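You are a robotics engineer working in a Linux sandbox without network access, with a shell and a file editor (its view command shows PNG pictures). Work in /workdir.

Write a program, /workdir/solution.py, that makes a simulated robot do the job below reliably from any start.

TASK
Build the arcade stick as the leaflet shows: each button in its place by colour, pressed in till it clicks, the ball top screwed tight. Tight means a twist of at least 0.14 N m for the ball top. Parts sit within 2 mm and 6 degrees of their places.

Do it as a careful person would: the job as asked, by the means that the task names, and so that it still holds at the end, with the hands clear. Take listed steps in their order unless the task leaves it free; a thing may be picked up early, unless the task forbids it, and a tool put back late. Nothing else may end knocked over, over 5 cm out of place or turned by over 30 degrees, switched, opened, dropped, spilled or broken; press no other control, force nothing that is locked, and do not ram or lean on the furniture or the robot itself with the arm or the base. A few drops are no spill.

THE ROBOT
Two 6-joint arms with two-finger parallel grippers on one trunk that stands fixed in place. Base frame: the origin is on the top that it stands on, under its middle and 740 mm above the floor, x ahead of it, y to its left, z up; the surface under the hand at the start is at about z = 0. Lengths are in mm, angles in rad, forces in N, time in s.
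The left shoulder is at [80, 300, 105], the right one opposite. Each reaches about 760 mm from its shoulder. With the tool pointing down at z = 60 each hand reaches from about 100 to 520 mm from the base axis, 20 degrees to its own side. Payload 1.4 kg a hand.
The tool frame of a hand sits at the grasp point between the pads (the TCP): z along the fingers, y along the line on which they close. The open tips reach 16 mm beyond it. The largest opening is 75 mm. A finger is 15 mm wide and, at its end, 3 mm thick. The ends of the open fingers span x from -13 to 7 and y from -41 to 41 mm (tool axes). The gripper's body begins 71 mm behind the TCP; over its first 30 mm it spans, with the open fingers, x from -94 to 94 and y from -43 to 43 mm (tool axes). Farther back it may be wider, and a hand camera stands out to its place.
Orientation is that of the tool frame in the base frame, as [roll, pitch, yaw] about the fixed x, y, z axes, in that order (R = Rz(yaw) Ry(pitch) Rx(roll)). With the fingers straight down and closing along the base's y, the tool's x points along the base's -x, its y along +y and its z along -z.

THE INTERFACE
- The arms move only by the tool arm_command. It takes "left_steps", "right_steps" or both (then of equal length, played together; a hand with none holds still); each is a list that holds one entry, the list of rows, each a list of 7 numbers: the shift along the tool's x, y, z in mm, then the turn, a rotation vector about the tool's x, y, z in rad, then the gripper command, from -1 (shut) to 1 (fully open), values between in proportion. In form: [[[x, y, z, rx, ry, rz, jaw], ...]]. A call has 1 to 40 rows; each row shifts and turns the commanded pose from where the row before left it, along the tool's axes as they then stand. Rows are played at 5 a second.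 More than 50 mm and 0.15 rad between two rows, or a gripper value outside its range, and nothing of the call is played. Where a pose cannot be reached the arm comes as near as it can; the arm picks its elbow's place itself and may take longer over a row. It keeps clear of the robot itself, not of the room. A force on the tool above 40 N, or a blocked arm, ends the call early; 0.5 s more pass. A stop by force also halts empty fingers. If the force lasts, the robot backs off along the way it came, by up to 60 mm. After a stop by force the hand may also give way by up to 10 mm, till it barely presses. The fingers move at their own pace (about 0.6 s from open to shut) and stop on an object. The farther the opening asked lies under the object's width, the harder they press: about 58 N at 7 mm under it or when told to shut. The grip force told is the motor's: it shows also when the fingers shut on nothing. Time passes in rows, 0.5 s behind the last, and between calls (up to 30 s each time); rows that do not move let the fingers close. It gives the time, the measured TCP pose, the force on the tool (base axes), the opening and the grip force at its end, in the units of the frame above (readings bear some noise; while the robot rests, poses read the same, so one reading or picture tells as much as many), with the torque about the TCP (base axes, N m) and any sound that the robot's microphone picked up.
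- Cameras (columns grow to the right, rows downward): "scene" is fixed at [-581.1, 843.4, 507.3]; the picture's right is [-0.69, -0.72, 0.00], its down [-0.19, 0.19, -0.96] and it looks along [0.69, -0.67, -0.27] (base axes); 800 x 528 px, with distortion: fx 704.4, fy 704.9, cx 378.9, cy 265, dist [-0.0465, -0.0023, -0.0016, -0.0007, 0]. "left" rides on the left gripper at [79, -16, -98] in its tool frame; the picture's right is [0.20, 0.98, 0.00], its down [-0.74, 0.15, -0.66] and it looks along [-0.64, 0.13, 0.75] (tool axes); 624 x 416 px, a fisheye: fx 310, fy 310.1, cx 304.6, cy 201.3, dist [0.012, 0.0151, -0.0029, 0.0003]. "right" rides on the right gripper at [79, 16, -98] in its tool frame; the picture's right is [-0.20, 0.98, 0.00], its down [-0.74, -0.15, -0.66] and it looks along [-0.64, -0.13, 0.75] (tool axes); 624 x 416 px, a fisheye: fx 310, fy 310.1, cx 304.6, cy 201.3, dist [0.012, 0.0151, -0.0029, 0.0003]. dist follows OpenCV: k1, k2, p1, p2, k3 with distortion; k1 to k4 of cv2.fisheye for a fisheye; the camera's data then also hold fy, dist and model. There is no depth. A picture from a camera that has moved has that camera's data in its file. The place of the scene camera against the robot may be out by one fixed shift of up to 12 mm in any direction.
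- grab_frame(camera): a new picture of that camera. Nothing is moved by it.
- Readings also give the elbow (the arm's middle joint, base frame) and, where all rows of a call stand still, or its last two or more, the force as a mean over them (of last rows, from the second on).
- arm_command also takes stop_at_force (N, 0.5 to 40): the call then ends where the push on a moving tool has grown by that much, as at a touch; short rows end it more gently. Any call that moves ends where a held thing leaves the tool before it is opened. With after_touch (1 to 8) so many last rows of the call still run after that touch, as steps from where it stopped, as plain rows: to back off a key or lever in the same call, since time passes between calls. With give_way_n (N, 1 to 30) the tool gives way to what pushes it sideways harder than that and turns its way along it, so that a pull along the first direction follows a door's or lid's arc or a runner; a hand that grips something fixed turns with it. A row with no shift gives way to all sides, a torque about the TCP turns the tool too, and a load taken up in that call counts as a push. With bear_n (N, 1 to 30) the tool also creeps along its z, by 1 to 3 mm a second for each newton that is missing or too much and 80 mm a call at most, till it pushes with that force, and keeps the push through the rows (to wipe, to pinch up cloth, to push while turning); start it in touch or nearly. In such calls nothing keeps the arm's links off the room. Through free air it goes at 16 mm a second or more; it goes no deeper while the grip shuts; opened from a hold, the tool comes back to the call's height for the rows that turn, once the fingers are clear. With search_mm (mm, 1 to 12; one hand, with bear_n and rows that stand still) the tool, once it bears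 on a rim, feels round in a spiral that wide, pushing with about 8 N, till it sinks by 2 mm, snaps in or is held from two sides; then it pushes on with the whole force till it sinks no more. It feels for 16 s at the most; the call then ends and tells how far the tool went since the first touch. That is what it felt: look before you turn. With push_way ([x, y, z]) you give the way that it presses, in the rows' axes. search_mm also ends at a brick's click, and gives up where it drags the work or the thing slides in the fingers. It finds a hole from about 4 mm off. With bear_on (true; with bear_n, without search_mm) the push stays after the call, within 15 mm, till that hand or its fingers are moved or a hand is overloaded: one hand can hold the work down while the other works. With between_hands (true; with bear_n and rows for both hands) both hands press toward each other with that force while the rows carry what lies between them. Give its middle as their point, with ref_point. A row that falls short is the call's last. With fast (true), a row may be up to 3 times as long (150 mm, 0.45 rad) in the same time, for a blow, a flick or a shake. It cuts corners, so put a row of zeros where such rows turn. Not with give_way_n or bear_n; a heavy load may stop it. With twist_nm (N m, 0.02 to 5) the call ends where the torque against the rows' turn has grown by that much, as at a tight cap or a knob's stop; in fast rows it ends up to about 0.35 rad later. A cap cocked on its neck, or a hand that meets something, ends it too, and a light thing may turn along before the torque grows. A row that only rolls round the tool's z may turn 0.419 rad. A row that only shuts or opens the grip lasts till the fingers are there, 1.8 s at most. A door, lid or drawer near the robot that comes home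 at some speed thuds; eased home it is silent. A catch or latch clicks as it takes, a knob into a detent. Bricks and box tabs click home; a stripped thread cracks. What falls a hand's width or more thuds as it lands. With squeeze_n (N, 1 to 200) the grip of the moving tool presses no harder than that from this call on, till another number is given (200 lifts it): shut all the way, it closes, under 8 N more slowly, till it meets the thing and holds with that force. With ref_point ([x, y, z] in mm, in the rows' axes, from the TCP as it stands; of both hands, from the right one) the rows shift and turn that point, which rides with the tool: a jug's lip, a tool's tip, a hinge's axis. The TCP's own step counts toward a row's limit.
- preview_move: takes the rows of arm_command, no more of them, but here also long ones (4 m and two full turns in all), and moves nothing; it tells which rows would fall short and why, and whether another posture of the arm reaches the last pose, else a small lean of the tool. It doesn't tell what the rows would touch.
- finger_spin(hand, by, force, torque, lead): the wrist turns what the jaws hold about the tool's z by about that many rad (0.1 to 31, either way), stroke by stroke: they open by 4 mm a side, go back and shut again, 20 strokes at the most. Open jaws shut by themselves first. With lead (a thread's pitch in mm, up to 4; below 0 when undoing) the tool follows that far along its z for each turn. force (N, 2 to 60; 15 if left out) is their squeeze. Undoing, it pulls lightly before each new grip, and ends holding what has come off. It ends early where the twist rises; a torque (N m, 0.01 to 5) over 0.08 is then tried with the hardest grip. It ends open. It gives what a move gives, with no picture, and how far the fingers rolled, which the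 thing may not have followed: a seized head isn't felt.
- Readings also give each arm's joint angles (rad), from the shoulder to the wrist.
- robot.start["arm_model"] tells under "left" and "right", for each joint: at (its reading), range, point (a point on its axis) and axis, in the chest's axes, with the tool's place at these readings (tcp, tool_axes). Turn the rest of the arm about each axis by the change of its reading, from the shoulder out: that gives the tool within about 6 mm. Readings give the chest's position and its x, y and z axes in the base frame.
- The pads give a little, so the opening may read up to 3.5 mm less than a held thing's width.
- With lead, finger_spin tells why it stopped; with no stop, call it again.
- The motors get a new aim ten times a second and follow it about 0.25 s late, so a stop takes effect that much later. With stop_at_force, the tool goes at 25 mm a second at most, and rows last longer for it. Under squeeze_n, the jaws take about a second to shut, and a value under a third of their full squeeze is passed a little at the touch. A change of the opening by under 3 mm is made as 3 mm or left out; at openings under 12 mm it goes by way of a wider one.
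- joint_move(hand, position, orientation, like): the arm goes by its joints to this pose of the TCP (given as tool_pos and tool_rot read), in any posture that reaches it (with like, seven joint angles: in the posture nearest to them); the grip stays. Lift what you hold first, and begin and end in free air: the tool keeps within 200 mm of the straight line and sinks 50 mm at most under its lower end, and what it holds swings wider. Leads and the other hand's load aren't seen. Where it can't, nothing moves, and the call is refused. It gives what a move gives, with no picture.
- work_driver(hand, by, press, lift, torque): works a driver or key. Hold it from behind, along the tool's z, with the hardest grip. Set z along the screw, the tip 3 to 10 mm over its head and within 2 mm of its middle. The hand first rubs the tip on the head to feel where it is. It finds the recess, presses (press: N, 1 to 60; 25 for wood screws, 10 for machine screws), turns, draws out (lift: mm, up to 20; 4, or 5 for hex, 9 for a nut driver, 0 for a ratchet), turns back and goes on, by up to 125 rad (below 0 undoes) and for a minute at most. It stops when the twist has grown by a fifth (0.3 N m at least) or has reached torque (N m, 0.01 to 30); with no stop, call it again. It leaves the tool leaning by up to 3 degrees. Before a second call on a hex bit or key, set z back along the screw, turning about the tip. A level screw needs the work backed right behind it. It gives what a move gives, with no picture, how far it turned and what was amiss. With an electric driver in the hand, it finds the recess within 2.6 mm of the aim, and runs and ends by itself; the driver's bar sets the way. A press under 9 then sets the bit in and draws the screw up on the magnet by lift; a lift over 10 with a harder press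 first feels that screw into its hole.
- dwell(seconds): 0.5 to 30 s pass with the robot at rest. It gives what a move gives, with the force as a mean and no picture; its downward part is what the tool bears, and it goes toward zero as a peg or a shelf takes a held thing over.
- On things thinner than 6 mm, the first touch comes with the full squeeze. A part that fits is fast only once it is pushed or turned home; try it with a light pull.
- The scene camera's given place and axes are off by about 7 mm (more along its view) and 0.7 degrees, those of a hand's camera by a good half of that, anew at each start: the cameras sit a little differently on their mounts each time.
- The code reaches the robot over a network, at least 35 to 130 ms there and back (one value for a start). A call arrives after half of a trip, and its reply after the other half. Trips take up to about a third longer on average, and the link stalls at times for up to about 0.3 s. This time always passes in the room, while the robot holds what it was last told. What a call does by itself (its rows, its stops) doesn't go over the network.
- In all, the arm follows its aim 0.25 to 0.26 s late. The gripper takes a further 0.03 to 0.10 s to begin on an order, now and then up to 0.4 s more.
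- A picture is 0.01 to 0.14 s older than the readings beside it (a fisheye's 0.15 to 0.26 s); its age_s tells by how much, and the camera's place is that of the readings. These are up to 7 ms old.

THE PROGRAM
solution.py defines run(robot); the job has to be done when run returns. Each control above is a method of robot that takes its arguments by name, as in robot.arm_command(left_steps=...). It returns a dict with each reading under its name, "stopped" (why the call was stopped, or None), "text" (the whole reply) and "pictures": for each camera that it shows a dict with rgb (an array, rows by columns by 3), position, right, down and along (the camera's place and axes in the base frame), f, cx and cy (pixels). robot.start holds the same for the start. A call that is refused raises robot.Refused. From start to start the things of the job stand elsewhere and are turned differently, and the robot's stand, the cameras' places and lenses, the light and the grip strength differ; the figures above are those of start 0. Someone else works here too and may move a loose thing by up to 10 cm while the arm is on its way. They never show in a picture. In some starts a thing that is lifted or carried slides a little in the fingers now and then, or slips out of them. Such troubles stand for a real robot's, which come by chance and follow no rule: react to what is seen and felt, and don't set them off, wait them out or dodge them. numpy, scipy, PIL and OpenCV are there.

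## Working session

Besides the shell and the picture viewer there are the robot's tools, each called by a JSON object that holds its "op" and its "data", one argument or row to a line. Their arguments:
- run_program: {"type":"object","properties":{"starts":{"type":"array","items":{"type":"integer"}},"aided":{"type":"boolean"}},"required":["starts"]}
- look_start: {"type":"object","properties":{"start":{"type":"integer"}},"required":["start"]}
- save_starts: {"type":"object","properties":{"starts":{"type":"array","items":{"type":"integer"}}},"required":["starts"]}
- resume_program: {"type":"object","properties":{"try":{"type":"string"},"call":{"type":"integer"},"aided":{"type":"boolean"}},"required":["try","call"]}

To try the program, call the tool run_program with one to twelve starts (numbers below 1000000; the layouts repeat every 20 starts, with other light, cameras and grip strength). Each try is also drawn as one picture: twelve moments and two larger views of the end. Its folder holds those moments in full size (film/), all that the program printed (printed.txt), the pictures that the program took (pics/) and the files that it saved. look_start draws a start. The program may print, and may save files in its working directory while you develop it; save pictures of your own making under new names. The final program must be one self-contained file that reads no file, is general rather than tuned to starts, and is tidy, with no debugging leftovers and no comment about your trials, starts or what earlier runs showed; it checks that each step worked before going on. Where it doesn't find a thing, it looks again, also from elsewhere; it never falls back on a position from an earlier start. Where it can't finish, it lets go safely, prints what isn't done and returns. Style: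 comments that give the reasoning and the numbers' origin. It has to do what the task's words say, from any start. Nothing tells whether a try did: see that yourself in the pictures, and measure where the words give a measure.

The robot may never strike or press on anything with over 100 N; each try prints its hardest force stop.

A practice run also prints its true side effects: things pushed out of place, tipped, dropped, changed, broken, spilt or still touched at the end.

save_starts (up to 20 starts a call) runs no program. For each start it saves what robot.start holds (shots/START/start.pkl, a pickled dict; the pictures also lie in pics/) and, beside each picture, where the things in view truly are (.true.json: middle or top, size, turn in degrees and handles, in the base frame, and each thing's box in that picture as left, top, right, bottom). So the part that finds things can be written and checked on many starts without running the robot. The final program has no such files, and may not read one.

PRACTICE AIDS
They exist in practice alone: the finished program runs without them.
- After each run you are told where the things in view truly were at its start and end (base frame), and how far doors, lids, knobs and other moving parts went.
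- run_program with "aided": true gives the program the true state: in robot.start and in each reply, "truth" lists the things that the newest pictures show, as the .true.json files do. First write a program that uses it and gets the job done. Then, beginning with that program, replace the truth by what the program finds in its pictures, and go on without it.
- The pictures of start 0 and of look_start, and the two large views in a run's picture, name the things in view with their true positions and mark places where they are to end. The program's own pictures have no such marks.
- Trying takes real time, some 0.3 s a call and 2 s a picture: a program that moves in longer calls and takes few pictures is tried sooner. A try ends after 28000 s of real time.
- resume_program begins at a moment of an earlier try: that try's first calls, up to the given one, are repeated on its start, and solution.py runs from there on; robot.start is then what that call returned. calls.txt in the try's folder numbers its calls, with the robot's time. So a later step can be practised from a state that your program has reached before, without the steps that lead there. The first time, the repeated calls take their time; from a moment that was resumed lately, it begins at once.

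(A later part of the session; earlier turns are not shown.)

```bash
cd /workdir && cat src/70_hand.py
```

```text
# --------------------------------------------------------------------------------------------------
# A hand at the bench: choosing its poses, moving clear of things, and steering what it holds by sight
# --------------------------------------------------------------------------------------------------
HOVER = 32.0           # over a grasp: the fingertips are then well above the tallest part
TRAVEL_HEIGHT = 145.0  # of the TCP: a button hanging 33 mm under it passes over the shaft
PARKING_TURN = 0.3     # outward; farther, and the right wrist comes near the wall
SPARE_OPENING = 15.0   # the jaws open this much wider than the part that they are to take
TIP = np.array([-2.5, 0.0, 15.5])  # the middle of the fingertips in tool axes
TIP_CORNERS = np.array([[x, y, 15.5] for x in (-10, 5) for y in (-1, 1)])

TURNS = np.array([frame(rot(heading * UP)) for heading in np.radians(np.arange(0, 360, 15))])
PITCHES = np.array([frame(rot(pitch * Y) @ DOWNWARD) for pitch in np.arange(-3.1, 3.15, 0.1)])
# Every way to hold a turned part, in its axes: the jaws close across its axis, at any turn and pitch.
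HOLDS = (TURNS[:, None] @ PITCHES).reshape(-1, 4, 4)

Plan = namedtuple("Plan", "cost hand part tool direct")


def carried(tools, points):
    """Where points given in tool axes are, at each of many tool poses."""
    return points @ np.swapaxes(tools[:, :3, :3], 1, 2) + tools[:, None, :3, 3]


def above_floor(tools, opening, height):
    """The tool poses, each raised as far as it takes for its fingertips to stay at this height or above."""
    lowest = carried(tools, TIP_CORNERS * [1, opening / 2, 1])[..., 2].min(1)
    tools = tools.copy()
    tools[:, 2, 3] += np.maximum(height - lowest, 0)
    return tools


def withdrawn(tool, length):
    """The pose from which the fingers come down on this one without moving across their pads."""
    return shifted(tool, length * unit(UP - tool[2, 1] * tool[:3, 1]))


def gripped(pose):
    """A part's pose in tool axes once the jaws have centred and squared it; its y is the tool's."""
    axis = unit(pose[:3, 2] * [1, 0, 1])
    return frame(np.c_[np.cross(Y, axis), Y, axis], pose[:3, 3] * [1, 0, 1])


class Hand(Arm):
    def __init__(self, robot, name, bench):
        super().__init__(robot, name)
        self.bench = bench
        self.kind = None              # of the part in the fingers
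        self.taken = self.held = None  # its pose in tool axes when it was gripped, and when it was last seen
        self.case_error = np.eye(4)   # how the case lay off its known pose when this hand last saw it
        self.failed = []              # poses that came to nothing
        self.parked = False

    # ---- choosing poses

    def clearance(self, tools, opening, skip=None):
        """How near the hand and its load come to anything, at each tool pose."""
        edges = (([6, 3.5, 15.5], [6, 8, -12], 4), ([6, 12, -23], [6, 27, -59], 4),
                 ([-10, 3.5, 15.5], [-67, 6, -53], 8), ([-12, 8, -12], [-30, 18, -56], 4))
        finger = np.vstack([np.linspace(*edge) for edge in edges]) + opening / 2 * Y
        body = np.vstack([50 * circle(16), 25 * circle(8), 55 * circle(8) - 100 * UP]) + [-44, 0, -71]
        camera = self.mount[:3, 3] + 22 * DIRECTIONS[::20]
        load = apply(self.held, self.kind.shape.rings(6)[[0, -1]]) if self.kind else []
        points = np.vstack([finger, finger * [1, -1, 1], body, camera, *load])
        placed = carried(tools, points)
        # The fingertips and the load are meant to come close to what is under them.
        grace = 12.0 * (norm(points[:, [0, 2]] - TIP[[0, 2]], axis=1) < 30)[:, None] * UP
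        hand = np.minimum(self.bench.clearance(placed, skip), self.bench.headroom(placed + grace)).min(1)
        # The sideways wrist joint's motor does not roll with the hand; it stands out by 95 mm along its axis.
        motor = 60 * level(np.pi + self.solve(tools)[:, 5]) - WRIST_TO_TCP
        return np.minimum(hand, self.bench.clearance(carried(tools, motor[:, None]))[:, 0] - 40)

    def rate(self, tools, opening, skip, rise):
        """A cost for working at each tool pose and up to `rise` above it; infinite where it cannot be done."""
        room = np.minimum(self.room(tools), self.room(frame(place=rise * UP) @ tools))
        # A plan made with empty fingers keeps a reserve, for the part is never held quite as planned.
        least_room, least_clear = (0.0, -1) if self.kind else (0.05, 1.5)
        clear, reached = np.full(len(tools), -np.inf), room > least_room
        if reached.any():
            clear[reached] = self.clearance(tools[reached], opening, skip)
        # The wrist is soft: the fingers give way sideways under a push unless they are right below it.
        slant = norm((tools[:, :3, :3] @ unit(WRIST_TO_TCP))[:, :2], axis=1)
        cost = 4 * np.maximum(1 - clear / 12, 0) ** 2 + np.maximum(1 - room / 0.2, 0) ** 2 + 3 * slant ** 2
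        cost += 0.1 * self.solve(tools)[:, 5] ** 2
        for pose in self.failed:
            cost += 3 * self.alike(tools, pose, 25, 0.45)
        return np.where(clear > least_clear, cost, np.inf)

    @staticmethod
    def alike(tools, pose, distance, angle):
        return ((norm(tools[..., :3, 3] - pose[:3, 3], axis=-1) < distance)
                & (np.sum(tools[..., :3, :3] * pose[:3, :3], (-2, -1)) > 1 + 2 * np.cos(angle)))

    def placing(self, kind, held, seat):
        """The cost and the tool pose for offering a part, held so, upright to its seat on the case."""
        foot = apply(self.bench.case.pose @ self.case_error, seat)
        tools = frame(place=foot - kind.shape.foot) @ TURNS @ inv(held)
        cost = self.rate(tools, 2 * kind.shape.radius + 8, foot, 12)
        rise = unit(apply(tools[0], self.mount[:3, 3]) - foot)[2]
        cost += (1 - rise) ** 2 if rise > 0.3 else np.inf  # the camera has to look down on the panel
        if kind is BALL_TOP:  # it has to be turned there, by 30 degrees either way at least
            cost = np.mean([np.roll(cost, k) for k in range(-2, 3)], 0)
        return cost.min(), tools[cost.argmin()]

    def plan(self, part, seat):
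        """The best way to take a part: so that it can go straight to its seat, or else just to move it."""
        shape, axis = part.kind.shape, part.pose[:3, 2]
        opening, lying = 2 * shape.radius + SPARE_OPENING, abs(axis[2]) < 0.7
        best, placings = Plan(np.inf, self, part, None, False), {}
        for axis in (axis, -axis) if shape is SLEEVE and lying else (axis,):  # the sleeve's ends are alike
            pose = frame(tilt_to(axis) @ rot(lying * np.arctan2(axis[1], axis[0]) * UP), part.place)
            grip = pose @ frame(place=shape.grip * UP)
            tools = grip @ HOLDS @ frame(place=shape.overlap * UP - TIP)
            tools = tools[(tools[:, 2, 2] < -0.55) & (np.abs(tools[:, 2, 1]) < (0.1 if lying else 0.4))]
            tools = above_floor(tools, opening, part.floor + min(2.5, shape.foot_depth(axis) - 4.5))
            costs = self.rate(tools, opening, part.place, HOVER) + 5 * tools[:, 2, 1] ** 2
            costs += 0.6 * ~self.alike(tools, self.tool, 60, 0.09)  # no change of mind for a small gain
            for k in np.argsort(costs):
                if costs[k] >= best.cost:
                    break
                held = gripped(inv(tools[k]) @ pose)
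                pitch = round(np.arctan2(held[0, 2], held[2, 2]), 2)
                if pitch not in placings:
                    placings[pitch] = 1.5 * self.placing(part.kind, held, seat)[0]
                # Setting it down to take it anew is a detour, the longer the less upright it gets on the way.
                detour = 7 + 2 * held[2, 2] + (not lying) * 3
                cost = costs[k] + min(placings[pitch], detour)
                if cost < best.cost:
                    best = Plan(cost, self, part, tools[k], placings[pitch] < detour)
        return best

    # ---- moving

    def lifted(self, tool):
        """The posture over a pose at travelling height, leaning outward as far as the wrist's range demands."""
        across, place = level(self.solve(tool)[0] + np.pi / 2), np.r_[tool[:2, 3], max(tool[2, 3], TRAVEL_HEIGHT)]
        leaning = [frame(rot(-lean * across) @ tool[:3, :3], place) for lean in np.arange(0, 1.2, 0.05)]
        return max(map(self.motors_for, leaning), key=lambda motors: min(self.slack(motors), 0.08))

    @staticmethod
    def folded(turn):
        """A posture with the hand drawn in and 250 mm up, above everything but the leaflet."""
        return np.array([turn, 0.0, 1.3, 1.45, 0.0, 0.0])

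    def route(self, end):
        """Postures that lead up and over to a high one: straight, or drawn in if something is in the way."""
        start = self.lifted(self.tool)
        if self.bench.table is None:  # nothing is known yet, and the hands are where they started
            return [start, self.folded(start[0]), end]
        inward = [self.folded(self.side * min(self.side * motors[0], PARKING_TURN)) for motors in (start, end)]
        tried = []
        for route in ([start, end], [start, self.folded(start[0]), self.folded(end[0]), end], [start, *inward, end]):
            passed = [self.true_tool(motors) for a, b in zip(route, route[1:]) for motors in np.linspace(a, b, 20)]
            clear = self.clearance(np.array(passed), max(self.jaw, self.opening))
            if clear.min() > min(14, clear[0] - 2, clear[-1] - 2):
                return route
            tried.append((clear.min(), route))
        return max(tried, key=lambda entry: entry[0])[1]

    def travel(self, tool):
        near = self.alike(frame(tool[:3, :3], np.r_[tool[:2, 3], self.tool[2, 3]]), self.tool, 12, 0.25)
        self.parked = False
        self.settle(tool, [] if near else self.route(self.lifted(tool)))

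    def park(self):
        """Wait to the side, out of the other arm's way."""
        if not self.parked:
            self.play(self.spaced(self.route(self.folded(PARKING_TURN * self.side))))
            self.parked = True

    def survey(self, turns, nod=0.0):
        """Views straight down from 300 mm, as the arm swings from the middle of the table to its own side."""
        for turn in turns:
            posture = np.array([self.side * turn, 0.08 - nod / 2, 1.35 + 1.5 * nod, 1.48, 0.35 * self.side, -1.4 * self.side])
            if self.tool[2, 3] < 180:
                self.play(self.spaced(self.route(self.folded(posture[0]))))
            self.jaw, self.parked = 0, False  # shut fingers hide less
            self.play(self.spaced([posture] * 3))
            self.take_reading()
            yield self.look()

    # ---- holding and steering

    def pick_up(self, kind, pose):
        """Shut the jaws on a part that lies at this pose in tool axes, and lift it."""
        self.set_jaw(0, kind.squeeze)
        self.kind, self.held = kind, gripped(pose)
        self.check_grip()
        self.slide(shifted(self.tool, HOVER * UP))
        self.check_grip()
        # The pads may have pushed it along the floor. That is the one way left open, since one picture
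        # tells little along the line of sight.
        lying = abs((self.tool @ pose)[2, 2]) < 0.7
        spread = (0.25, 0.1, 3) if lying else (3, 0.1, 0.25)
        self.taken = self.held = outline_fit(self.look(), kind, self.held, spread, (6, 4, 3, 2, 2), differing).held

    def check_grip(self):
        # The pads give by up to 3.5 mm, and a button held by its body is 3 mm thinner than its flange.
        if not -5 < self.opening - 2 * self.kind.shape.radius < 2:
            raise Trouble(f"the jaws stand at {self.opening:.0f} mm")

    def release(self, spare):
        self.set_jaw(self.opening + spare)
        self.kind = self.held = None

    def find_case(self, view):
        """The case's pose as it appears to this hand here, the arm's errors included."""
        case, hidden = self.bench.case, finger_mask(view)
        if self.kind:
            hidden |= silhouette(view, apply(view.tool @ self.held, 1.15 * self.kind.shape.rings(16)))
        fit = case.follow(view, case.pose @ self.case_error, hidden) or case.search(view)
        if not fit:
            raise Trouble("the panel is not to be seen")
        self.case_error = inv(case.pose) @ fit.case
        return fit.case

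    def locate(self):
        """From a new picture: the case's pose, and the held part's pose in case axes."""
        self.check_grip()
        view = self.look()
        # Its weight or a touch may have slid it down or up between the pads.
        end_on = abs(unit(apply(inv(self.taken), self.mount[:3, 3]))[2]) > 0.85  # then that cannot be seen
        spread = (3, 0.5, 0.5) if end_on else (0.15, 0.5, 3)
        self.held = outline_fit(view, self.kind, self.taken, spread, (5, 4, 3, 2, 2)).held
        case = self.find_case(view)
        return case, inv(case) @ view.tool @ self.held

    def steer(self, spot, tolerance):
        """Bring the held part upright, its foot to a spot in case axes; returns where the foot is."""
        for attempt in range(7):
            case, part = self.locate()
            foot = apply(part, self.kind.shape.foot)
            if attempt and norm((foot - spot) * [1, 1, 0.3]) < tolerance * (1 + 0.15 * attempt):
                break
            move = frame(tilt_to(part[:3, 2]).T, spot) @ frame(place=-foot)
            self.settle(case @ move @ inv(case) @ self.tool)
        else:
            foot = spot
        return foot

    def offer(self, seat, depth, needed, spacing, wobble=0.0):
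        """Lower the held part onto its seat till its foot is seen to have gone `needed` mm in.

        The picture tells least along the camera's line of sight, so a part that meets the rim is lifted
        and tried farther along that line first. Pushing no deeper than `depth` keeps such a touch light.
        """
        along = unit((inv(self.bench.case.pose) @ self.tool)[:3, 0] * [1, 1, 0])
        for ahead, aside in ((0, 0), (1, 0), (-1, 0), (2, 0), (-2, 0), (0, 1), (0, -1), (3, 0), (-3, 0)):
            foot = self.steer(seat + 5 * UP + spacing * (ahead * along + aside * np.cross(UP, along)), spacing / 3)
            top = self.tool
            bottom = shifted(top, (seat[2] - depth - foot[2]) * UP)
            if wobble:
                self.slide(shifted(bottom, 9 * UP), 2.5)
            self.slide(bottom, 0.6 if wobble else 2.5, wobble)
            foot = apply(self.locate()[1], self.kind.shape.foot) - seat
            if foot[2] < -needed and norm(foot[:2]) < 4 * spacing:
                return
            self.slide(top)
        raise Trouble("it does not go into its place")

    def stroke(self, arc, squeeze):
        """Swing back along the postures of an arc, grip, swing forward and open; returns the twist felt."""
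        here, wide = np.argmin(norm(arc - self.aim, axis=1)), self.jaw
        self.play(self.spaced(arc[here::-1], 45))
        if squeeze:
            self.set_jaw(0, squeeze)
        self.play(arc)
        felt = self.reading("moment")[2]
        self.set_jaw(wide)
        return felt
```

```bash
cd /workdir && cat src/80_job.py; cat w/devhook.py w/trace.py w/shaft.py
```

```text
# --------------------------------------------------------------------------------------------------
# The job
# --------------------------------------------------------------------------------------------------
# A step's seat is where the part's foot first meets the case, in case axes.
Step = namedtuple("Step", "kind seat hole")
# As the leaflet lists them: the small buttons, the far row and the near row from the left, then the stick.
COLOURS = [WHITE, WHITE, TEAL, YELLOW, RED, PURPLE, RED, PURPLE, YELLOW, TEAL]
STEPS = ([Step(kind, HOLES[hole], hole) for hole, kind in enumerate(COLOURS)]
         + [Step(kind, SHAFT + SHAFT_HEIGHT * UP, None) for kind in (SHAFT_SLEEVE, DUST_WASHER, BALL_TOP)])

SURVEY = np.array([-1.3, -1.0, -0.7, -0.4, -0.1, 0.25])  # turns of the arm; each view overlaps the next by half
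# Looks at the panel that vary every joint: x and y (to the arm's own side) in case axes, turn and pitch.
CALIBRATION = ((30, 190, -1.3, 0.4), (-60, 60, -1.5, 0.3), (-20, 60, -0.6, 0.2), (-90, 170, -0.3, 0.3),
               (-60, 0, 0, 0.3), (-20, -60, 0.6, 0.45), (-150, 40, 1.0, 0.4), (-60, 60, 1.5, -0.1))
CAP_HEIGHT = 9.0                    # over the panel, of a button that has dropped into its hole
BALL_LOOSE, BALL_HOME = 49.0, 43.0  # height of the ball's middle over the panel at the thread's two ends
TRIES = 9                           # for a step; turning an upside-down button over takes three


class Job:
    def __init__(self, robot):
        self.robot, self.bench = robot, Bench()
        self.case = self.bench.case
        self.hands = [Hand(robot, name, self.bench) for name in ("left", "right")]
        self.hand = self.hands[0]  # the one at work

    def use(self, hand):
        if hand is not self.hand:
            self.hand.park()
        self.hand = hand
        return hand

    # ---- getting to know the arms and the bench

    def prepare(self):
        views, sightings = [], []

        def learn(hand, view):
            known = sum(sighting[0] is hand for sighting in sightings)
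            fit = known and self.case.follow(view, self.case.pose) or known < 4 and self.case.search(view)
            if fit:
                seen = inv(fit.case) @ view.tool
                axes = np.kron(np.eye(2), seen[:3, :3])
                sightings.append((hand, hand.aim, seen, axes.T @ inv(fit.knowledge + 1e-4 * np.eye(6)) @ axes))
                self.case.pose = fit.case if self.case.pose is None else self.case.pose
                calibrate(self.hands, self.case, sightings)

        for hand in self.hands:
            hand.find_mount(self.robot.start["pictures"][hand.name])
            hand.park()
        for hand in self.hands:
            for view in self.use(hand).survey(SURVEY):
                views.append((hand, hand.aim, view))
                learn(hand, view)
            if self.case.pose is None:
                raise Trouble("the case is not to be seen")
            for x, y, turn, pitch in CALIBRATION:
                place = self.case.pose[:3, 3] + [x, y * hand.side, 0]
                heading = np.arctan2(*(place - hand.base)[1::-1]) + turn * hand.side
                hand.settle(hand.true_tool(hand.lifted(frame(rot(heading * UP) @ rot(-pitch * Y) @ DOWNWARD, place))))
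                learn(hand, hand.look())
        views = [view.place(hand.true_tool(motors), hand.mount) for hand, motors, view in views]
        self.bench.map_out(views)
        for view in views:
            self.bench.notice(view)

    def candidates(self, kind):
        """The loose parts of a kind, each measured; those that a close look does not bear out are dropped."""
        for part in [part for part in self.bench.parts if part.kind is kind and part.match is None]:
            if not self.bench.measure(part) and norm(part.place - part.view.pose[:3, 3]) < 220:
                self.bench.parts.remove(part)
        return [part for part in self.bench.parts if part.kind is kind]

    def search(self, kind):
        """Look over the table for a part: with each arm, and again from between the first places."""
        for turns, nod in ((SURVEY, 0), (SURVEY - 0.15, 0.2), (SURVEY, -0.15)):
            for hand in sorted(self.hands, key=lambda hand: hand is not self.hand):
                for view in self.use(hand).survey(turns, nod):
                    self.bench.notice(view)
                if any(part.sure for part in self.candidates(kind)):
                    return

    # ---- fetching

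    def fetch(self, step):
        """Take up a part for the step. Returns whether it is held so that it can go straight to its seat."""
        kind, view = step.kind, None
        for attempt in range(10):
            if not self.candidates(kind):
                self.search(kind)
            plans = [hand.plan(part, step.seat) for part in self.candidates(kind) for hand in self.hands]
            plan = min(plans, key=lambda plan: plan.cost + 30 * max(1.45 - plan.part.match, 0), default=None)
            if plan is None or plan.tool is None:
                raise Trouble("none is to be seen where a hand can take it")
            hand, part, hover = self.use(plan.hand), plan.part, withdrawn(plan.tool, HOVER)
            hand.failed.append(plan.tool)
            if part.view is view and hand.alike(hover, hand.tool, 2.5 + attempt / 3, 0.15):
                break
            hand.jaw = 2 * kind.shape.radius + SPARE_OPENING
            hand.travel(hover)
            hand.failed.pop()
            view = hand.look()
            part.view, part.doubt, part.match = view, np.inf, None
            self.bench.notice(view)
        else:
            raise Trouble("it is never where it was last seen")
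        hand.slide(plan.tool, 8)
        part.view = hand.look()
        self.bench.measure(part, 8)
        self.bench.parts.remove(part)
        hand.pick_up(kind, inv(hand.tool) @ part.pose)
        hand.failed.pop()
        return plan.direct

    def set_down(self, step):
        """Put the held part on a free place, as upright as can be and handy for the arm nearest its seat."""
        hand, shape = self.hand, self.hand.kind.shape
        nearest = min(self.hands, key=lambda other: norm(other.base - apply(self.case.pose, step.seat)))
        spots = self.bench.spots
        space = np.minimum(self.bench.clearance(spots), self.bench.headroom(spots + 55 * UP))
        awkward = sum(weight * ((norm((spots - other.base)[:, :2], axis=1) - 310) / 100) ** 2
                      for weight, other in ((1, nearest), (0.3, hand))) + np.maximum(50 - space, 0) / 3
        awkward += np.maximum(140 - spots[:, 0], 0) / 30
        options = []
        for k in np.argsort(awkward)[:30]:
            for tilt in (0, 0.2, -0.2, 1.4, -1.4, 1.8, -1.8):  # from these it settles standing or lying
                lean = frame(rot(tilt * Y))
                middle = frame(place=spots[k] + shape.foot_depth(lean[:3, 2]) * UP)
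                tools = above_floor(middle @ TURNS @ lean @ inv(hand.held), hand.opening, spots[k, 2] + 1)
                cost = hand.rate(tools, hand.opening + SPARE_OPENING, None, HOVER) + awkward[k] + 6 * abs(tilt)
                options.append((cost.min(), tools[cost.argmin()]))
        cost, tool = min(options, key=lambda option: option[0])
        if cost == np.inf:
            raise Trouble("there is no place to set it down")
        hand.travel(withdrawn(tool, HOVER))
        hand.slide(tool, 6)
        hand.release(SPARE_OPENING)
        hand.slide(withdrawn(tool, HOVER))
        self.bench.notice(hand.look())

    # ---- fitting

    def insert(self, step):
        """Put the held part into its hole or onto the shaft, and let go of it there."""
        hand, kind = self.hand, step.kind
        cost, tool = hand.placing(kind, hand.held, step.seat)
        if cost == np.inf:
            raise Trouble("held as it is, it cannot be brought to its place")
        hand.travel(shifted(tool, 11 * UP))
        if kind is BALL_TOP:
            hand.offer(step.seat, 4.5, 1.2, 1.5)
            hand.release(12)
            return
        if kind is DUST_WASHER:
            hand.offer(step.seat, THREAD_LENGTH + 9, THREAD_LENGTH + 5.5, 1.5, 2.5)
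        elif kind is SHAFT_SLEEVE:
            hand.offer(step.seat, 5, 2.8, 1.8)
            hand.slide(shifted(hand.tool, -8 * UP), 1, 1.5)
        else:
            hand.offer(step.seat, 6, 3.5, 2.2)
            hand.slide(shifted(hand.tool, -5 * UP), 2.5)
        hand.release(7)
        hand.slide(shifted(hand.tool, 18 * UP))

    def in_place(self, step):
        """Whether the step's part is seen in its hole or down on the shaft."""
        hand = self.over(step.seat + 25 * UP, 50)
        view = hand.look()
        case = hand.find_case(view)
        if step.kind is BALL_TOP:
            return self.ball_height(view, case) is not None
        if step.hole is not None:
            cap = view.project(apply(case, step.seat + (CAP_HEIGHT - 2) * UP + 7 * circle(24)))
            return np.mean(covered(step.kind.mask(view), cap)) > 0.5
        pose = inv(view.tool) @ case @ frame(place=SHAFT + 0.4 * UP - step.kind.shape.foot)
        return outline_fit(view, step.kind, pose, [0.5] * 3, (3, 2, 2)).share > 0.6

    def over(self, spot, opening):
        """Bring the fingertips of the hand that is best placed for it to a spot in case axes."""
        options = []
        for hand in self.hands:
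            place = apply(self.case.pose @ hand.case_error, spot)
            tools = frame(place=place) @ HOLDS[HOLDS[:, 2, 2] < -0.7] @ frame(place=-TIP)
            cost = hand.rate(tools, opening, place, 8) + 0.1 * ~hand.alike(tools, hand.tool, 60, 0.15)
            options.append((cost.min() + 0.3 * (hand is not self.hand), hand, tools[cost.argmin()]))
        _, hand, tool = min(options, key=lambda option: option[0])
        self.use(hand).jaw = opening
        hand.travel(tool)
        return hand

    def press(self, step):
        """Press a button home with the shut fingertips, a little farther at a time, till it is heard to snap."""
        spot = step.seat + (CAP_HEIGHT + 8) * UP
        hand = self.over(spot, 0)
        miss = apply(hand.find_case(hand.look()), spot) - apply(hand.tool, TIP)
        if norm(miss[:2]) > 2:
            hand.settle(shifted(hand.tool, miss))
            miss = np.zeros(3)
        top, snaps, idle = shifted(hand.tool, miss), hand.snaps, hand.reading("wrist_force")[2]
        for depth in range(16, 44, 4):  # the arm is a spring of 1 to 2.5 N a mm; a button takes 6 to 24 N
            hand.slide(shifted(top, -depth * UP), 4)
            if hand.snaps > snaps or hand.reading("wrist_force")[2] - idle > 28:
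                break
        hand.slide(top)
        if hand.snaps == snaps:
            raise Trouble("no click was heard")

    def ball_height(self, view, case):
        """The height over the panel at which the ball's middle is seen on the shaft, or None."""
        pose = inv(view.tool) @ case @ frame(place=SHAFT + (BALL_LOOSE + BALL_HOME) / 2 * UP)
        fit = outline_fit(view, BALL_TOP, pose, [0.1, 0.1, 5], (14, 10, 6, 4, 3, 2, 2))
        return (inv(case) @ view.pose @ fit.pose)[2, 3] if fit.share > 0.4 else None

    def screw(self, step):
        """Screw the ball down stroke by stroke, with a grip so light that it slips before the thread strips."""
        reach = frame(place=BALL.overlap * UP - TIP)
        options = [(*hand.placing(BALL_TOP, inv(pitch @ reach), step.seat), hand)
                   for hand in self.hands for pitch in PITCHES[PITCHES[:, 2, 2] < -0.8]]
        _, tool, hand = min(options, key=lambda option: option[0])
        self.use(hand).jaw = 2 * BALL.radius + SPARE_OPENING
        hand.travel(shifted(tool, 15 * UP))
        grasp, idle = frame(tool[:3, :3]) @ reach, None
        for _ in range(12):  # the thread takes six turns: 21 to 36 strokes, as the wrist's range allows
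            view = hand.look()
            case = hand.find_case(view)
            height = self.ball_height(view, case)
            if height is None:
                raise Trouble("the ball has left the shaft")
            if idle is None:
                middle = frame(place=apply(case, SHAFT + (BALL_LOOSE + BALL_HOME) / 2 * UP))
                arc = [middle @ frame(rot(turn * UP)) @ grasp for turn in np.linspace(0.9, -0.9, 16)]
                arc = [hand.motors_for(tool) for tool in arc if hand.room(tool) > 0.02]
                hand.settle(middle @ grasp)
                idle = hand.stroke(arc, None)
                self.arc, self.idle = arc, idle
            for _ in range(6):
                if hand.stroke(arc, 12) - idle > 0.1 and hand.stroke(arc, 20) - idle > 0.2:
                    return
        raise Trouble("the ball does not get tight")

    def recover(self, step):
        """After a trouble: put down what is still held, and look over the table again."""
        hand = self.hand
        if hand.kind and hand.opening > 3:
            self.set_down(step)
        else:
            hand.kind = hand.held = None
            for view in hand.survey(SURVEY):
                self.bench.notice(view)

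    def do(self, step):
        doubtful = False
        for _ in range(TRIES):
            try:
                if not (doubtful and self.in_place(step)):
                    doubtful = False
                    if not self.fetch(step):
                        self.set_down(step)
                        continue
                    doubtful = True
                    self.insert(step)
                    if step.kind is not BALL_TOP and not self.in_place(step):
                        raise Trouble("it is not seen in its place")
                if step.hole is not None:
                    self.case.filled.add(step.hole)
                    self.press(step)
                elif step.kind is BALL_TOP:
                    self.screw(step)
                return
            except (Trouble, self.robot.Refused) as trouble:
                print(f"{step.kind.name}: {trouble}")
                self.recover(step)
        raise Trouble("too many tries")


def run(robot):
    job, left = Job(robot), list(STEPS)
    try:
        job.prepare()
        while left:
            job.do(left[0])
            left.pop(0)
    except (Trouble, robot.Refused) as trouble:
        print(f"Stopped: {trouble}. Not done: {', '.join(step.kind.name for step in left)}.")
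    job.hand.park()
# ---- development only
import pickle as _pk, time as _tm, builtins as _bi, traceback as _tb
np.set_printoptions(precision=2,suppress=True,linewidth=200)
_LOGF=open('dev.txt','w'); _T0=_tm.time(); _N=[0]; _VIEWS=[]
def log(*a):
    _bi.print(f'[{_N[0]} {_tm.time()-_T0:.0f}s]',*a,file=_LOGF,flush=True)
class Spy:
    def __init__(s,r): s.r=r; s.start=r.start; s.Refused=r.Refused; s.truth=r.start.get('truth'); s.pic=None; s.calls=[]; s.loud=False; s.tag='prep'
    def __getattr__(s,n):
        def f(**k):
            r=getattr(s.r,n)(**k); _N[0]+=1
            if r.get('truth'): s.truth=r['truth']
            if n=='grab_frame': s.pic=r['pictures'][k['camera']]
            else:
                s.calls.append((_N[0],n,k,{a:b for a,b in r.items() if a not in('pictures','truth')}))
                extra=[l for l in r['text'].split('\n') if not l.startswith(('left_','right_','time','chest','head','left joints','right joints'))]
                h='left' if 'left_steps' in k or k.get('hand')=='left' else 'right'
                if extra or r.get('stopped') or s.loud: log('   >',n,{a:b for a,b in k.items() if 'steps' not in a},r.get(h+'_tool_pos'),'F',r.get(h+'_wrist_force'),'M',r.get(h+'_moment'),'w',r.get(h+'_gripper_width'),r.get(h+'_grasp_force'),extra,r.get('stopped') or '')
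            return r
        return f
_look=Arm.look
def _look2(self,*a,**k):
    v=_look(self,*a,**k); v.n=_N[0]
    _VIEWS.append(dict(n=_N[0],h=self.name,pic={a:b for a,b in self.robot.pic.items() if a!='rgb'},tool=v.tool,mount=self.mount,opening=v.opening,truth=self.robot.truth,motors=self.aim.copy(),errors=self.errors.copy(),where=[f.name for f in _tb.extract_stack()[-5:-1]],tag=getattr(self.robot,'tag',None)))
    return v
Arm.look=_look2
def dev_save(robot,**k): _pk.dump(dict(views=_VIEWS,calls=robot.calls,start={a:b for a,b in robot.start.items() if a!='pictures'},**k),open('dev.pkl','wb'))
def _truth(robot,name,p):
    T=robot.truth or []
    for t in T:
        if 'case' in t['name']: robot.tcase=frame(rot(np.radians(t['yaw']+90)*UP),[t['centre'][0],t['centre'][1],56])
    c=robot.__dict__.get('tcase')
    L=[t for t in T if name in t['name']]
    if c is None or not L: return None,None
    t=min(L,key=lambda t:norm(apply(inv(c),t['centre'])-p))
    return apply(inv(c),t['centre']),t
def _wrap(cls,name,after=None,before=None):
    f=getattr(cls,name)
    def g(self,*a,**k):
        if before: before(self,*a,**k)
        try: r=f(self,*a,**k)
        except Trouble as e:
            if not hasattr(e,'told'): e.told=1; log('TROUBLE in',name,e)
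            raise
        if after: after(self,r,*a,**k)
        return r
    setattr(cls,name,g)
_J=[]; _REC=[]
def _r(v,n=1): return np.round(v,n).tolist()
def _hp(h,T):
    q=h.motors_for(T); return f"{h.name[0].upper()} {_r(T[:3,3],0)} pitch {np.arcsin(-T[2,0]):.2f} roll {np.arcsin(T[2,1]):.2f} j6 {q[5]:.1f} slack {h.slack(q):.2f}"
def _ax(T): a=unit(np.r_[-T[:2,0],0]); return np.array([a,np.cross(UP,a),UP])
_wrap(Job,'__init__',lambda s,r,*a:_J.append(s))
def _prep(s,r):
    log('case',_r(s.case.pose[:3,3]),'leaflet',_r(apply(inv(s.case.pose),s.bench.leaflet[:3,3])),_r(np.degrees(s.bench.leaflet[1,0])),'true',_truth(s.robot,'leaflet',UP)[0],'clutter',len(s.bench.clutter),'spots',len(s.bench.spots))
    for h in s.hands: log(h.name,_r(h.errors[:12]*1000,0),_r(h.errors[12:15]),_r(h.errors[15:17]*1000,0))
    log('parts',len(s.bench.parts),[(p.kind.name[:6],*_r(p.place[:2],0)) for p in s.bench.parts])
_wrap(Job,'prepare',_prep)
def _do(s,step): s.robot.tag=(step.kind.name,step.hole); log('=====',step.kind.name,step.hole,'t',s.hand.reply.get('time'))
_wrap(Job,'do',before=_do)
_Sinit=Sighting.__init__
def _S2(s,*a,**k): _Sinit(s,*a,**k); Sighting.last=s
Sighting.__init__=_S2
def _meas(s,r,part,*a,**k):
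    v=part.view; C=s.case.pose; p=apply(inv(C),part.place); rb=_J[0].robot; keep=rb.truth
    rec=[x for x in _VIEWS if x['n']==v.n][0]; rb.truth=rec['truth']; t,T=_truth(rb,part.kind.name,p); rb.truth=keep; g=Sighting.last
    _REC.append(dict(what='measure',n=v.n,kind=part.kind.name,pose=part.pose,raw=g.pose,floor=part.floor,case=C,tool=v.tool,true=t,tilt=T and T['tilt'],sure=r))
    if r or 'notice' not in [f.name for f in _tb.extract_stack()]: log(f' meas {part.kind.name[:5]} v{v.n} d{norm(part.place-v.pose[:3,3]):.0f}',r,f'{g.match:.2f}',_r(part.place,0),f'tilt {np.degrees(angle_between(g.pose[:3,2],UP)):.0f}/{T and T["tilt"]}','err',t is not None and _r(_ax(v.tool)@(p-t)))
_wrap(Bench,'measure',_meas)
_wrap(Hand,'travel',before=lambda s,T:log(' travel',_hp(s,T)))
_wrap(Hand,'pick_up',lambda s,r,k,p:log(' grip',s.opening,'moved',_r(step_between(gripped(p),s.held)[:3]),round(outline_fit.last.share,2),_r(s.held[:3,3]),_r(s.held[:3,2],2),'F',_r(s.reading('wrist_force'))))
_wrap(Job,'fetch',lambda s,r,*a:r or log(' NOT DIRECT'))
_wrap(Job,'in_place',lambda s,r,step:log(' in_place',r,_truth(s.robot,step.kind.name,step.seat)[0]))
_wrap(Job,'press',lambda s,r,step:log(' pressed'))
for _n in ('set_down','insert','screw','recover'): _wrap(Job,_n,before=lambda s,*a,_n=_n:log(' ',_n))
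_wrap(Job,'search',before=lambda s,*a:log(' SEARCH'))
_of=outline_fit
def outline_fit(*a,**k):
    f=_of(*a,**k); outline_fit.last=f; return f
def _loc(s,r):
    C,P=r; t,T=_truth(s.robot,s.kind.name,P[:3,3]); f=outline_fit.last; B=_ax(inv(C)@s.tool)
    seat=min([x.seat for x in STEPS],key=lambda x:norm((x-P[:3,3])[:2]))
    _REC.append(dict(what='locate',n=_VIEWS[-1]['n'],kind=s.kind.name,taken=s.taken,held=s.held,case=C,part=P,true=t,tilt=T and T['tilt'],filled=set(s.bench.case.filled)))
    log(f'  loc {f.share:.2f} foot',_r(B@(apply(P,s.kind.shape.foot)-seat)),'slid',_r(step_between(s.taken,s.held)[:3]),f'tilt {np.degrees(angle_between(P[:3,2],UP)):.0f}/{T and T["tilt"]}','err',t is not None and _r(B@(P[:3,3]-t)),'Fz',s.reading('wrist_force')[2])
_wrap(Hand,'locate',_loc)
_TW=[]
_wrap(Hand,'stroke',lambda s,r,arc,q:_TW.append(f'{q}:{r:.2f}' if q!=12 else f'{r*100:.0f}'))
def _tw(): t=' '.join(_TW); _TW.clear(); return t
_wrap(Job,'ball_height',lambda s,r,*a:log('  ball',r and round(r,1),round(outline_fit.last.share,2),_truth(s.robot,'ball',SHAFT)[0],'Mz',_tw()))
_wrap(Job,'screw',lambda s,r,*a:log('  tight',_tw()))
_run=run
def run(robot):
    robot=Spy(robot)
    try: _run(robot)
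    except Exception: log(_tb.format_exc()); print(_tb.format_exc()[-400:])
    log('END',_J[0].hand.reply.get('time'))
    dev_save(robot,case=_J[0].case.pose,rec=_REC,errors={h.name:h.errors for h in _J[0].hands})
STEPS[:]=STEPS[10:]
```

```bash
cd /workdir && ls runs && cat w/sh.sh w/m.sh w/ed.py && W=150 sh w/sh.sh 012_start13 "=====" 80
```

```text
002_start1
003_start1
004_start1
004_start13
004_start4
005_start0
005_start13
005_start15
006_start0
006_start10
006_start13
007_start1
007_start13
008_start1
008_start13
009_start1
009_start2
010_start0
010_start13
010_start14
010_start6
011_start0
011_start13
011_start14
011_start6
012_start13
012_start14
012_start6
012_start8
m0
m1
m14
m6
# sh.sh RUN FROM-pattern NLINES
sed -n "/${2:-case}/,\$p" /workdir/runs/$1/dev.txt | sed "s/^\[\([0-9]*\) [0-9]*s\]/\1/; s/np.float64//g; s/  */ /g; s/\.0\([],]\)/\1/g; s/, / /g; s/-0\([] ]\)/0\1/g" | cut -c1-${W:-170} | head -${3:-40}
export OMP_NUM_THREADS=1 OPENBLAS_NUM_THREADS=1
cd /workdir/w; timeout 550 python3 mock.py "$@" 2>&1 | tail -${N:-8}
import glob
def sub(tag,old,new,count=1):
    p=glob.glob(f'/workdir/src/{tag}*.py')[0]; s=open(p).read()
    assert old in s,(tag,old[:60]); open(p,'w').write(s.replace(old,new) if count==0 else s.replace(old,new,count))
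def span(tag,a,b,new):
    p=glob.glob(f'/workdir/src/{tag}*.py')[0]; s=open(p).read()
    i=s.index(a); j=s.index(b,i+1) if b else len(s); open(p,'w').write(s[:i]+new+s[j:])
59 ===== shaft sleeve None t 99.8
60 travel L [311 200 62] pitch 0.06 roll -0.11 j6 1.8 slack 0.26
62 meas shaft v62 d163 True 1.71 [313 205 18] tilt 10/0 err [-0.7 2.1 1.2]
62 travel L [318 205 62] pitch -0.03 roll 0.11 j6 1.9 slack 0.14
64 meas shaft v64 d167 True 1.82 [313 207 16] tilt 3/0 err [1.6 1.6 -0.5]
64 travel L [313 204 61] pitch -0.00 roll 0.00 j6 1.7 slack 0.35
66 meas shaft v66 d163 True 1.79 [314 207 17] tilt 1/0 err [1 1.3 0.1]
68 meas shaft v68 d136 True 1.71 [314 205 17] tilt 12/0 err [-0.5 1.6 0.4]
71 grip 11.7 moved [0.7 0 0] 0.71 [-1.7 0 12.3] [-0.18 0 -0.98] F [-0.1 -0.3 -0.4]
71 insert
71 travel L [335 129 126] pitch 0.18 roll -0.00 j6 -0.0 slack 0.42
73 loc 0.41 foot [0.2 0.4 8.4] slid [0 0.1 -0.5] tilt 1/10 err [-0.6 -0.1 -1] Fz 1.7
75 loc 0.44 foot [0.6 -0.2 6.8] slid [0 0.1 -0.5] tilt 0/11 err [-0.8 0.1 0.4] Fz 0.4
77 loc 0.38 foot [0.5 -0.4 5.1] slid [0 0.1 -0.5] tilt 0/11 err [-0.1 0.5 -1.3] Fz -1.5
79 loc 0.44 foot [-0.7 -0.4 -4.1] slid [0 0.1 -0.5] tilt 0/11 err [0.1 0.1 -0.4] Fz 1.0
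82 travel L [333 130 129] pitch 0.30 roll 0.00 j6 -0.0 slack 0.55
84 in_place True [-4. 88. 13.]
84 ===== dust washer None t 144.6
84 travel L [231 255 56] pitch 0.20 roll 0.00 j6 0.4 slack 0.63
86 meas dust v86 d160 True 1.73 [236 260 12] tilt 0/0 err [0.3 1.6 0]
86 meas white v86 d272 True 1.49 [362 326 21] tilt 1/0 err [2.2 1.9 0.6]
88 meas dust v88 d136 True 1.63 [234 260 12] tilt 0/0 err [-1.1 2.3 -0.2]
91 grip 35.9 moved [0.9 0.1 0.1] 0.95 [-1.7 0.1 12.2] [-0.2 0 -0.98] F [0.1 -1.1 -0.9]
91 insert
91 travel L [334 129 114] pitch 0.20 roll 0.00 j6 -0.0 slack 0.49
93 loc 0.87 foot [0.7 -0.7 10.6] slid [0 0.2 -0.1] tilt 0/0 err [1.1 0.7 -0.6] Fz -0.1
95 loc 0.84 foot [-0.1 0.3 5.9] slid [0 0.2 -0.1] tilt 0/0 err [1.2 0 -1.3] Fz 0.4
98 loc 0.18 foot [0.3 0.7 -19.7] slid [0 0.2 -1.4] tilt 0/17 err [0.8 -0.2 -2.9] Fz 0.7
100 travel L [331 131 129] pitch 0.30 roll 0.00 j6 -0.0 slack 0.55
102 in_place True [-4. 88. 1.]
102 ===== ball top None t 171.8
102 meas ball v35 d343 True 1.84 [364 -150 20] tilt 8/0 err [0.8 -0.1 -0.5]
103 travel R [364 -154 54] pitch 0.50 roll 0.00 j6 1.2 slack 0.66
105 meas ball v105 d154 True 1.68 [364 -151 20] tilt 2/0 err [-0.5 0.5 -0.8]
107 meas ball v107 d141 True 1.49 [364 -149 19] tilt 4/0 err [1.7 0 -1.7]
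110 grip 32.9 moved [-0.9 0 0.5] 0.96 [-2.9 0 4.7] [-0.48 0 -0.88] F [0.1 -0.4 -1.8]
110 insert
110 travel R [336 123 122] pitch 0.50 roll 0.00 j6 0.1 slack 0.37
112 loc 0.63 foot [0.9 -1.1 11.1] slid [0 0 0.1] tilt 0/1 err [-1 0.1 -0.4] Fz -1.2
114 loc 0.68 foot [-1.7 0 0.6] slid [0.1 0 0] tilt 0/1 err [-0.2 -0.4 -0.9] Fz -1.3
116 loc 0.70 foot [0.2 -0.1 5.6] slid [0 0 0.1] tilt 0/1 err [0.2 -0.1 -0.9] Fz 0.7
118 loc 0.67 foot [-0.3 0 -4.3] slid [0.1 0 0.1] tilt 0/0 err [-0.3 0 -0.8] Fz 1.9
119 screw
120 travel L [335 129 125] pitch 0.20 roll 0.00 j6 -0.0 slack 0.44
122 ball 48.4 0.93 [-4. 88. 49.] Mz 
151 ball 46.6 0.92 [-4. 88. 47.] Mz None:0.01 5 3 5 6 4 6
176 ball 44.8 0.91 [-4. 88. 45.] Mz 7 3 4 6 6 3
201 ball 43.2 0.86 [-4. 88. 44.] Mz 8 2 4 11 9 8
220 > arm_command {} [357.6 94.3 110.1] F [-1.4 -0.9 0.7] M [-0.02 0.04 -0.02] w 3.2 0.0 ['stopped in row 14 (left hand): the held thing left the tool
221 TROUBLE in stroke the left arm stopped: stopped in row 14 (left hand): the held thing left the tool; the commanded pose is now the measured one
221 recover
234 travel L [331 121 134] pitch 0.30 roll 0.00 j6 -0.0 slack 0.53
236 ball 42.3 1.0 [-4. 88. 43.] Mz 8 14 20:0.06 21
236 in_place True [-4. 88. 43.]
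236 screw
236 travel L [335 130 125] pitch 0.20 roll 0.00 j6 -0.0 slack 0.44
238 ball 42.4 0.95 [-4. 88. 43.] Mz 
253 > arm_command {} [353 92.5 110.8] F [-2.1 -3.7 1.4] M [0.07 -0.12 0.06] w 0.0 0.0 ['stopped in row 15 (left hand): the held thing left the tool; t
254 TROUBLE in stroke the left arm stopped: stopped in row 15 (left hand): the held thing left the tool; the commanded pose is now the measured one
254 recover
267 travel L [332 133 129] pitch 0.30 roll 0.00 j6 -0.0 slack 0.55
269 ball 42.4 0.97 [-4. 88. 43.] Mz None:0.01 9 12
269 in_place True [-4. 88. 43.]
269 screw
269 travel L [335 131 125] pitch 0.20 roll 0.00 j6 -0.0 slack 0.44
271 ball 42.4 0.98 [-4. 88. 43.] Mz 
286 > arm_command {} [351 91.8 111.6] F [0.9 -0.7 1.4] M [-0.02 -0.02 0.02] w 0.0 3.4 ['stopped in row 16 (left hand): the held thing left the tool; t
287 TROUBLE in stroke the left arm stopped: stopped in row 16 (left hand): the held thing left the tool; the commanded pose is now the measured one
287 recover
300 travel L [333 132 131] pitch 0.30 roll 0.00 j6 -0.0 slack 0.54
302 ball 42.5 0.96 [-4. 88. 43.] Mz None:0.05 11 12
302 in_place True [-4. 88. 43.]
302 screw
302 travel L [335 131 125] pitch 0.20 roll 0.00 j6 -0.0 slack 0.44
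304 ball 42.4 0.96 [-4. 88. 43.] Mz 
316 tight None:0.05 17 20:0.30
320 strip 8:0.07 [3.9] [-4. 88. 43.]
324 strip 10 [11.2] [-4. 88. 43.]
327 > arm_command {} [350.8 94.3 110.6] F [1.8 -2.1 0.7] M [0 0.06 0.04] w 14.7 0.1 ['stopped in row 16 (left hand): the held thing left the tool; the
328 TROUBLE in stroke the left arm stopped: stopped in row 16 (left hand): the held thing left the tool; the commanded pose is now the measured one
```

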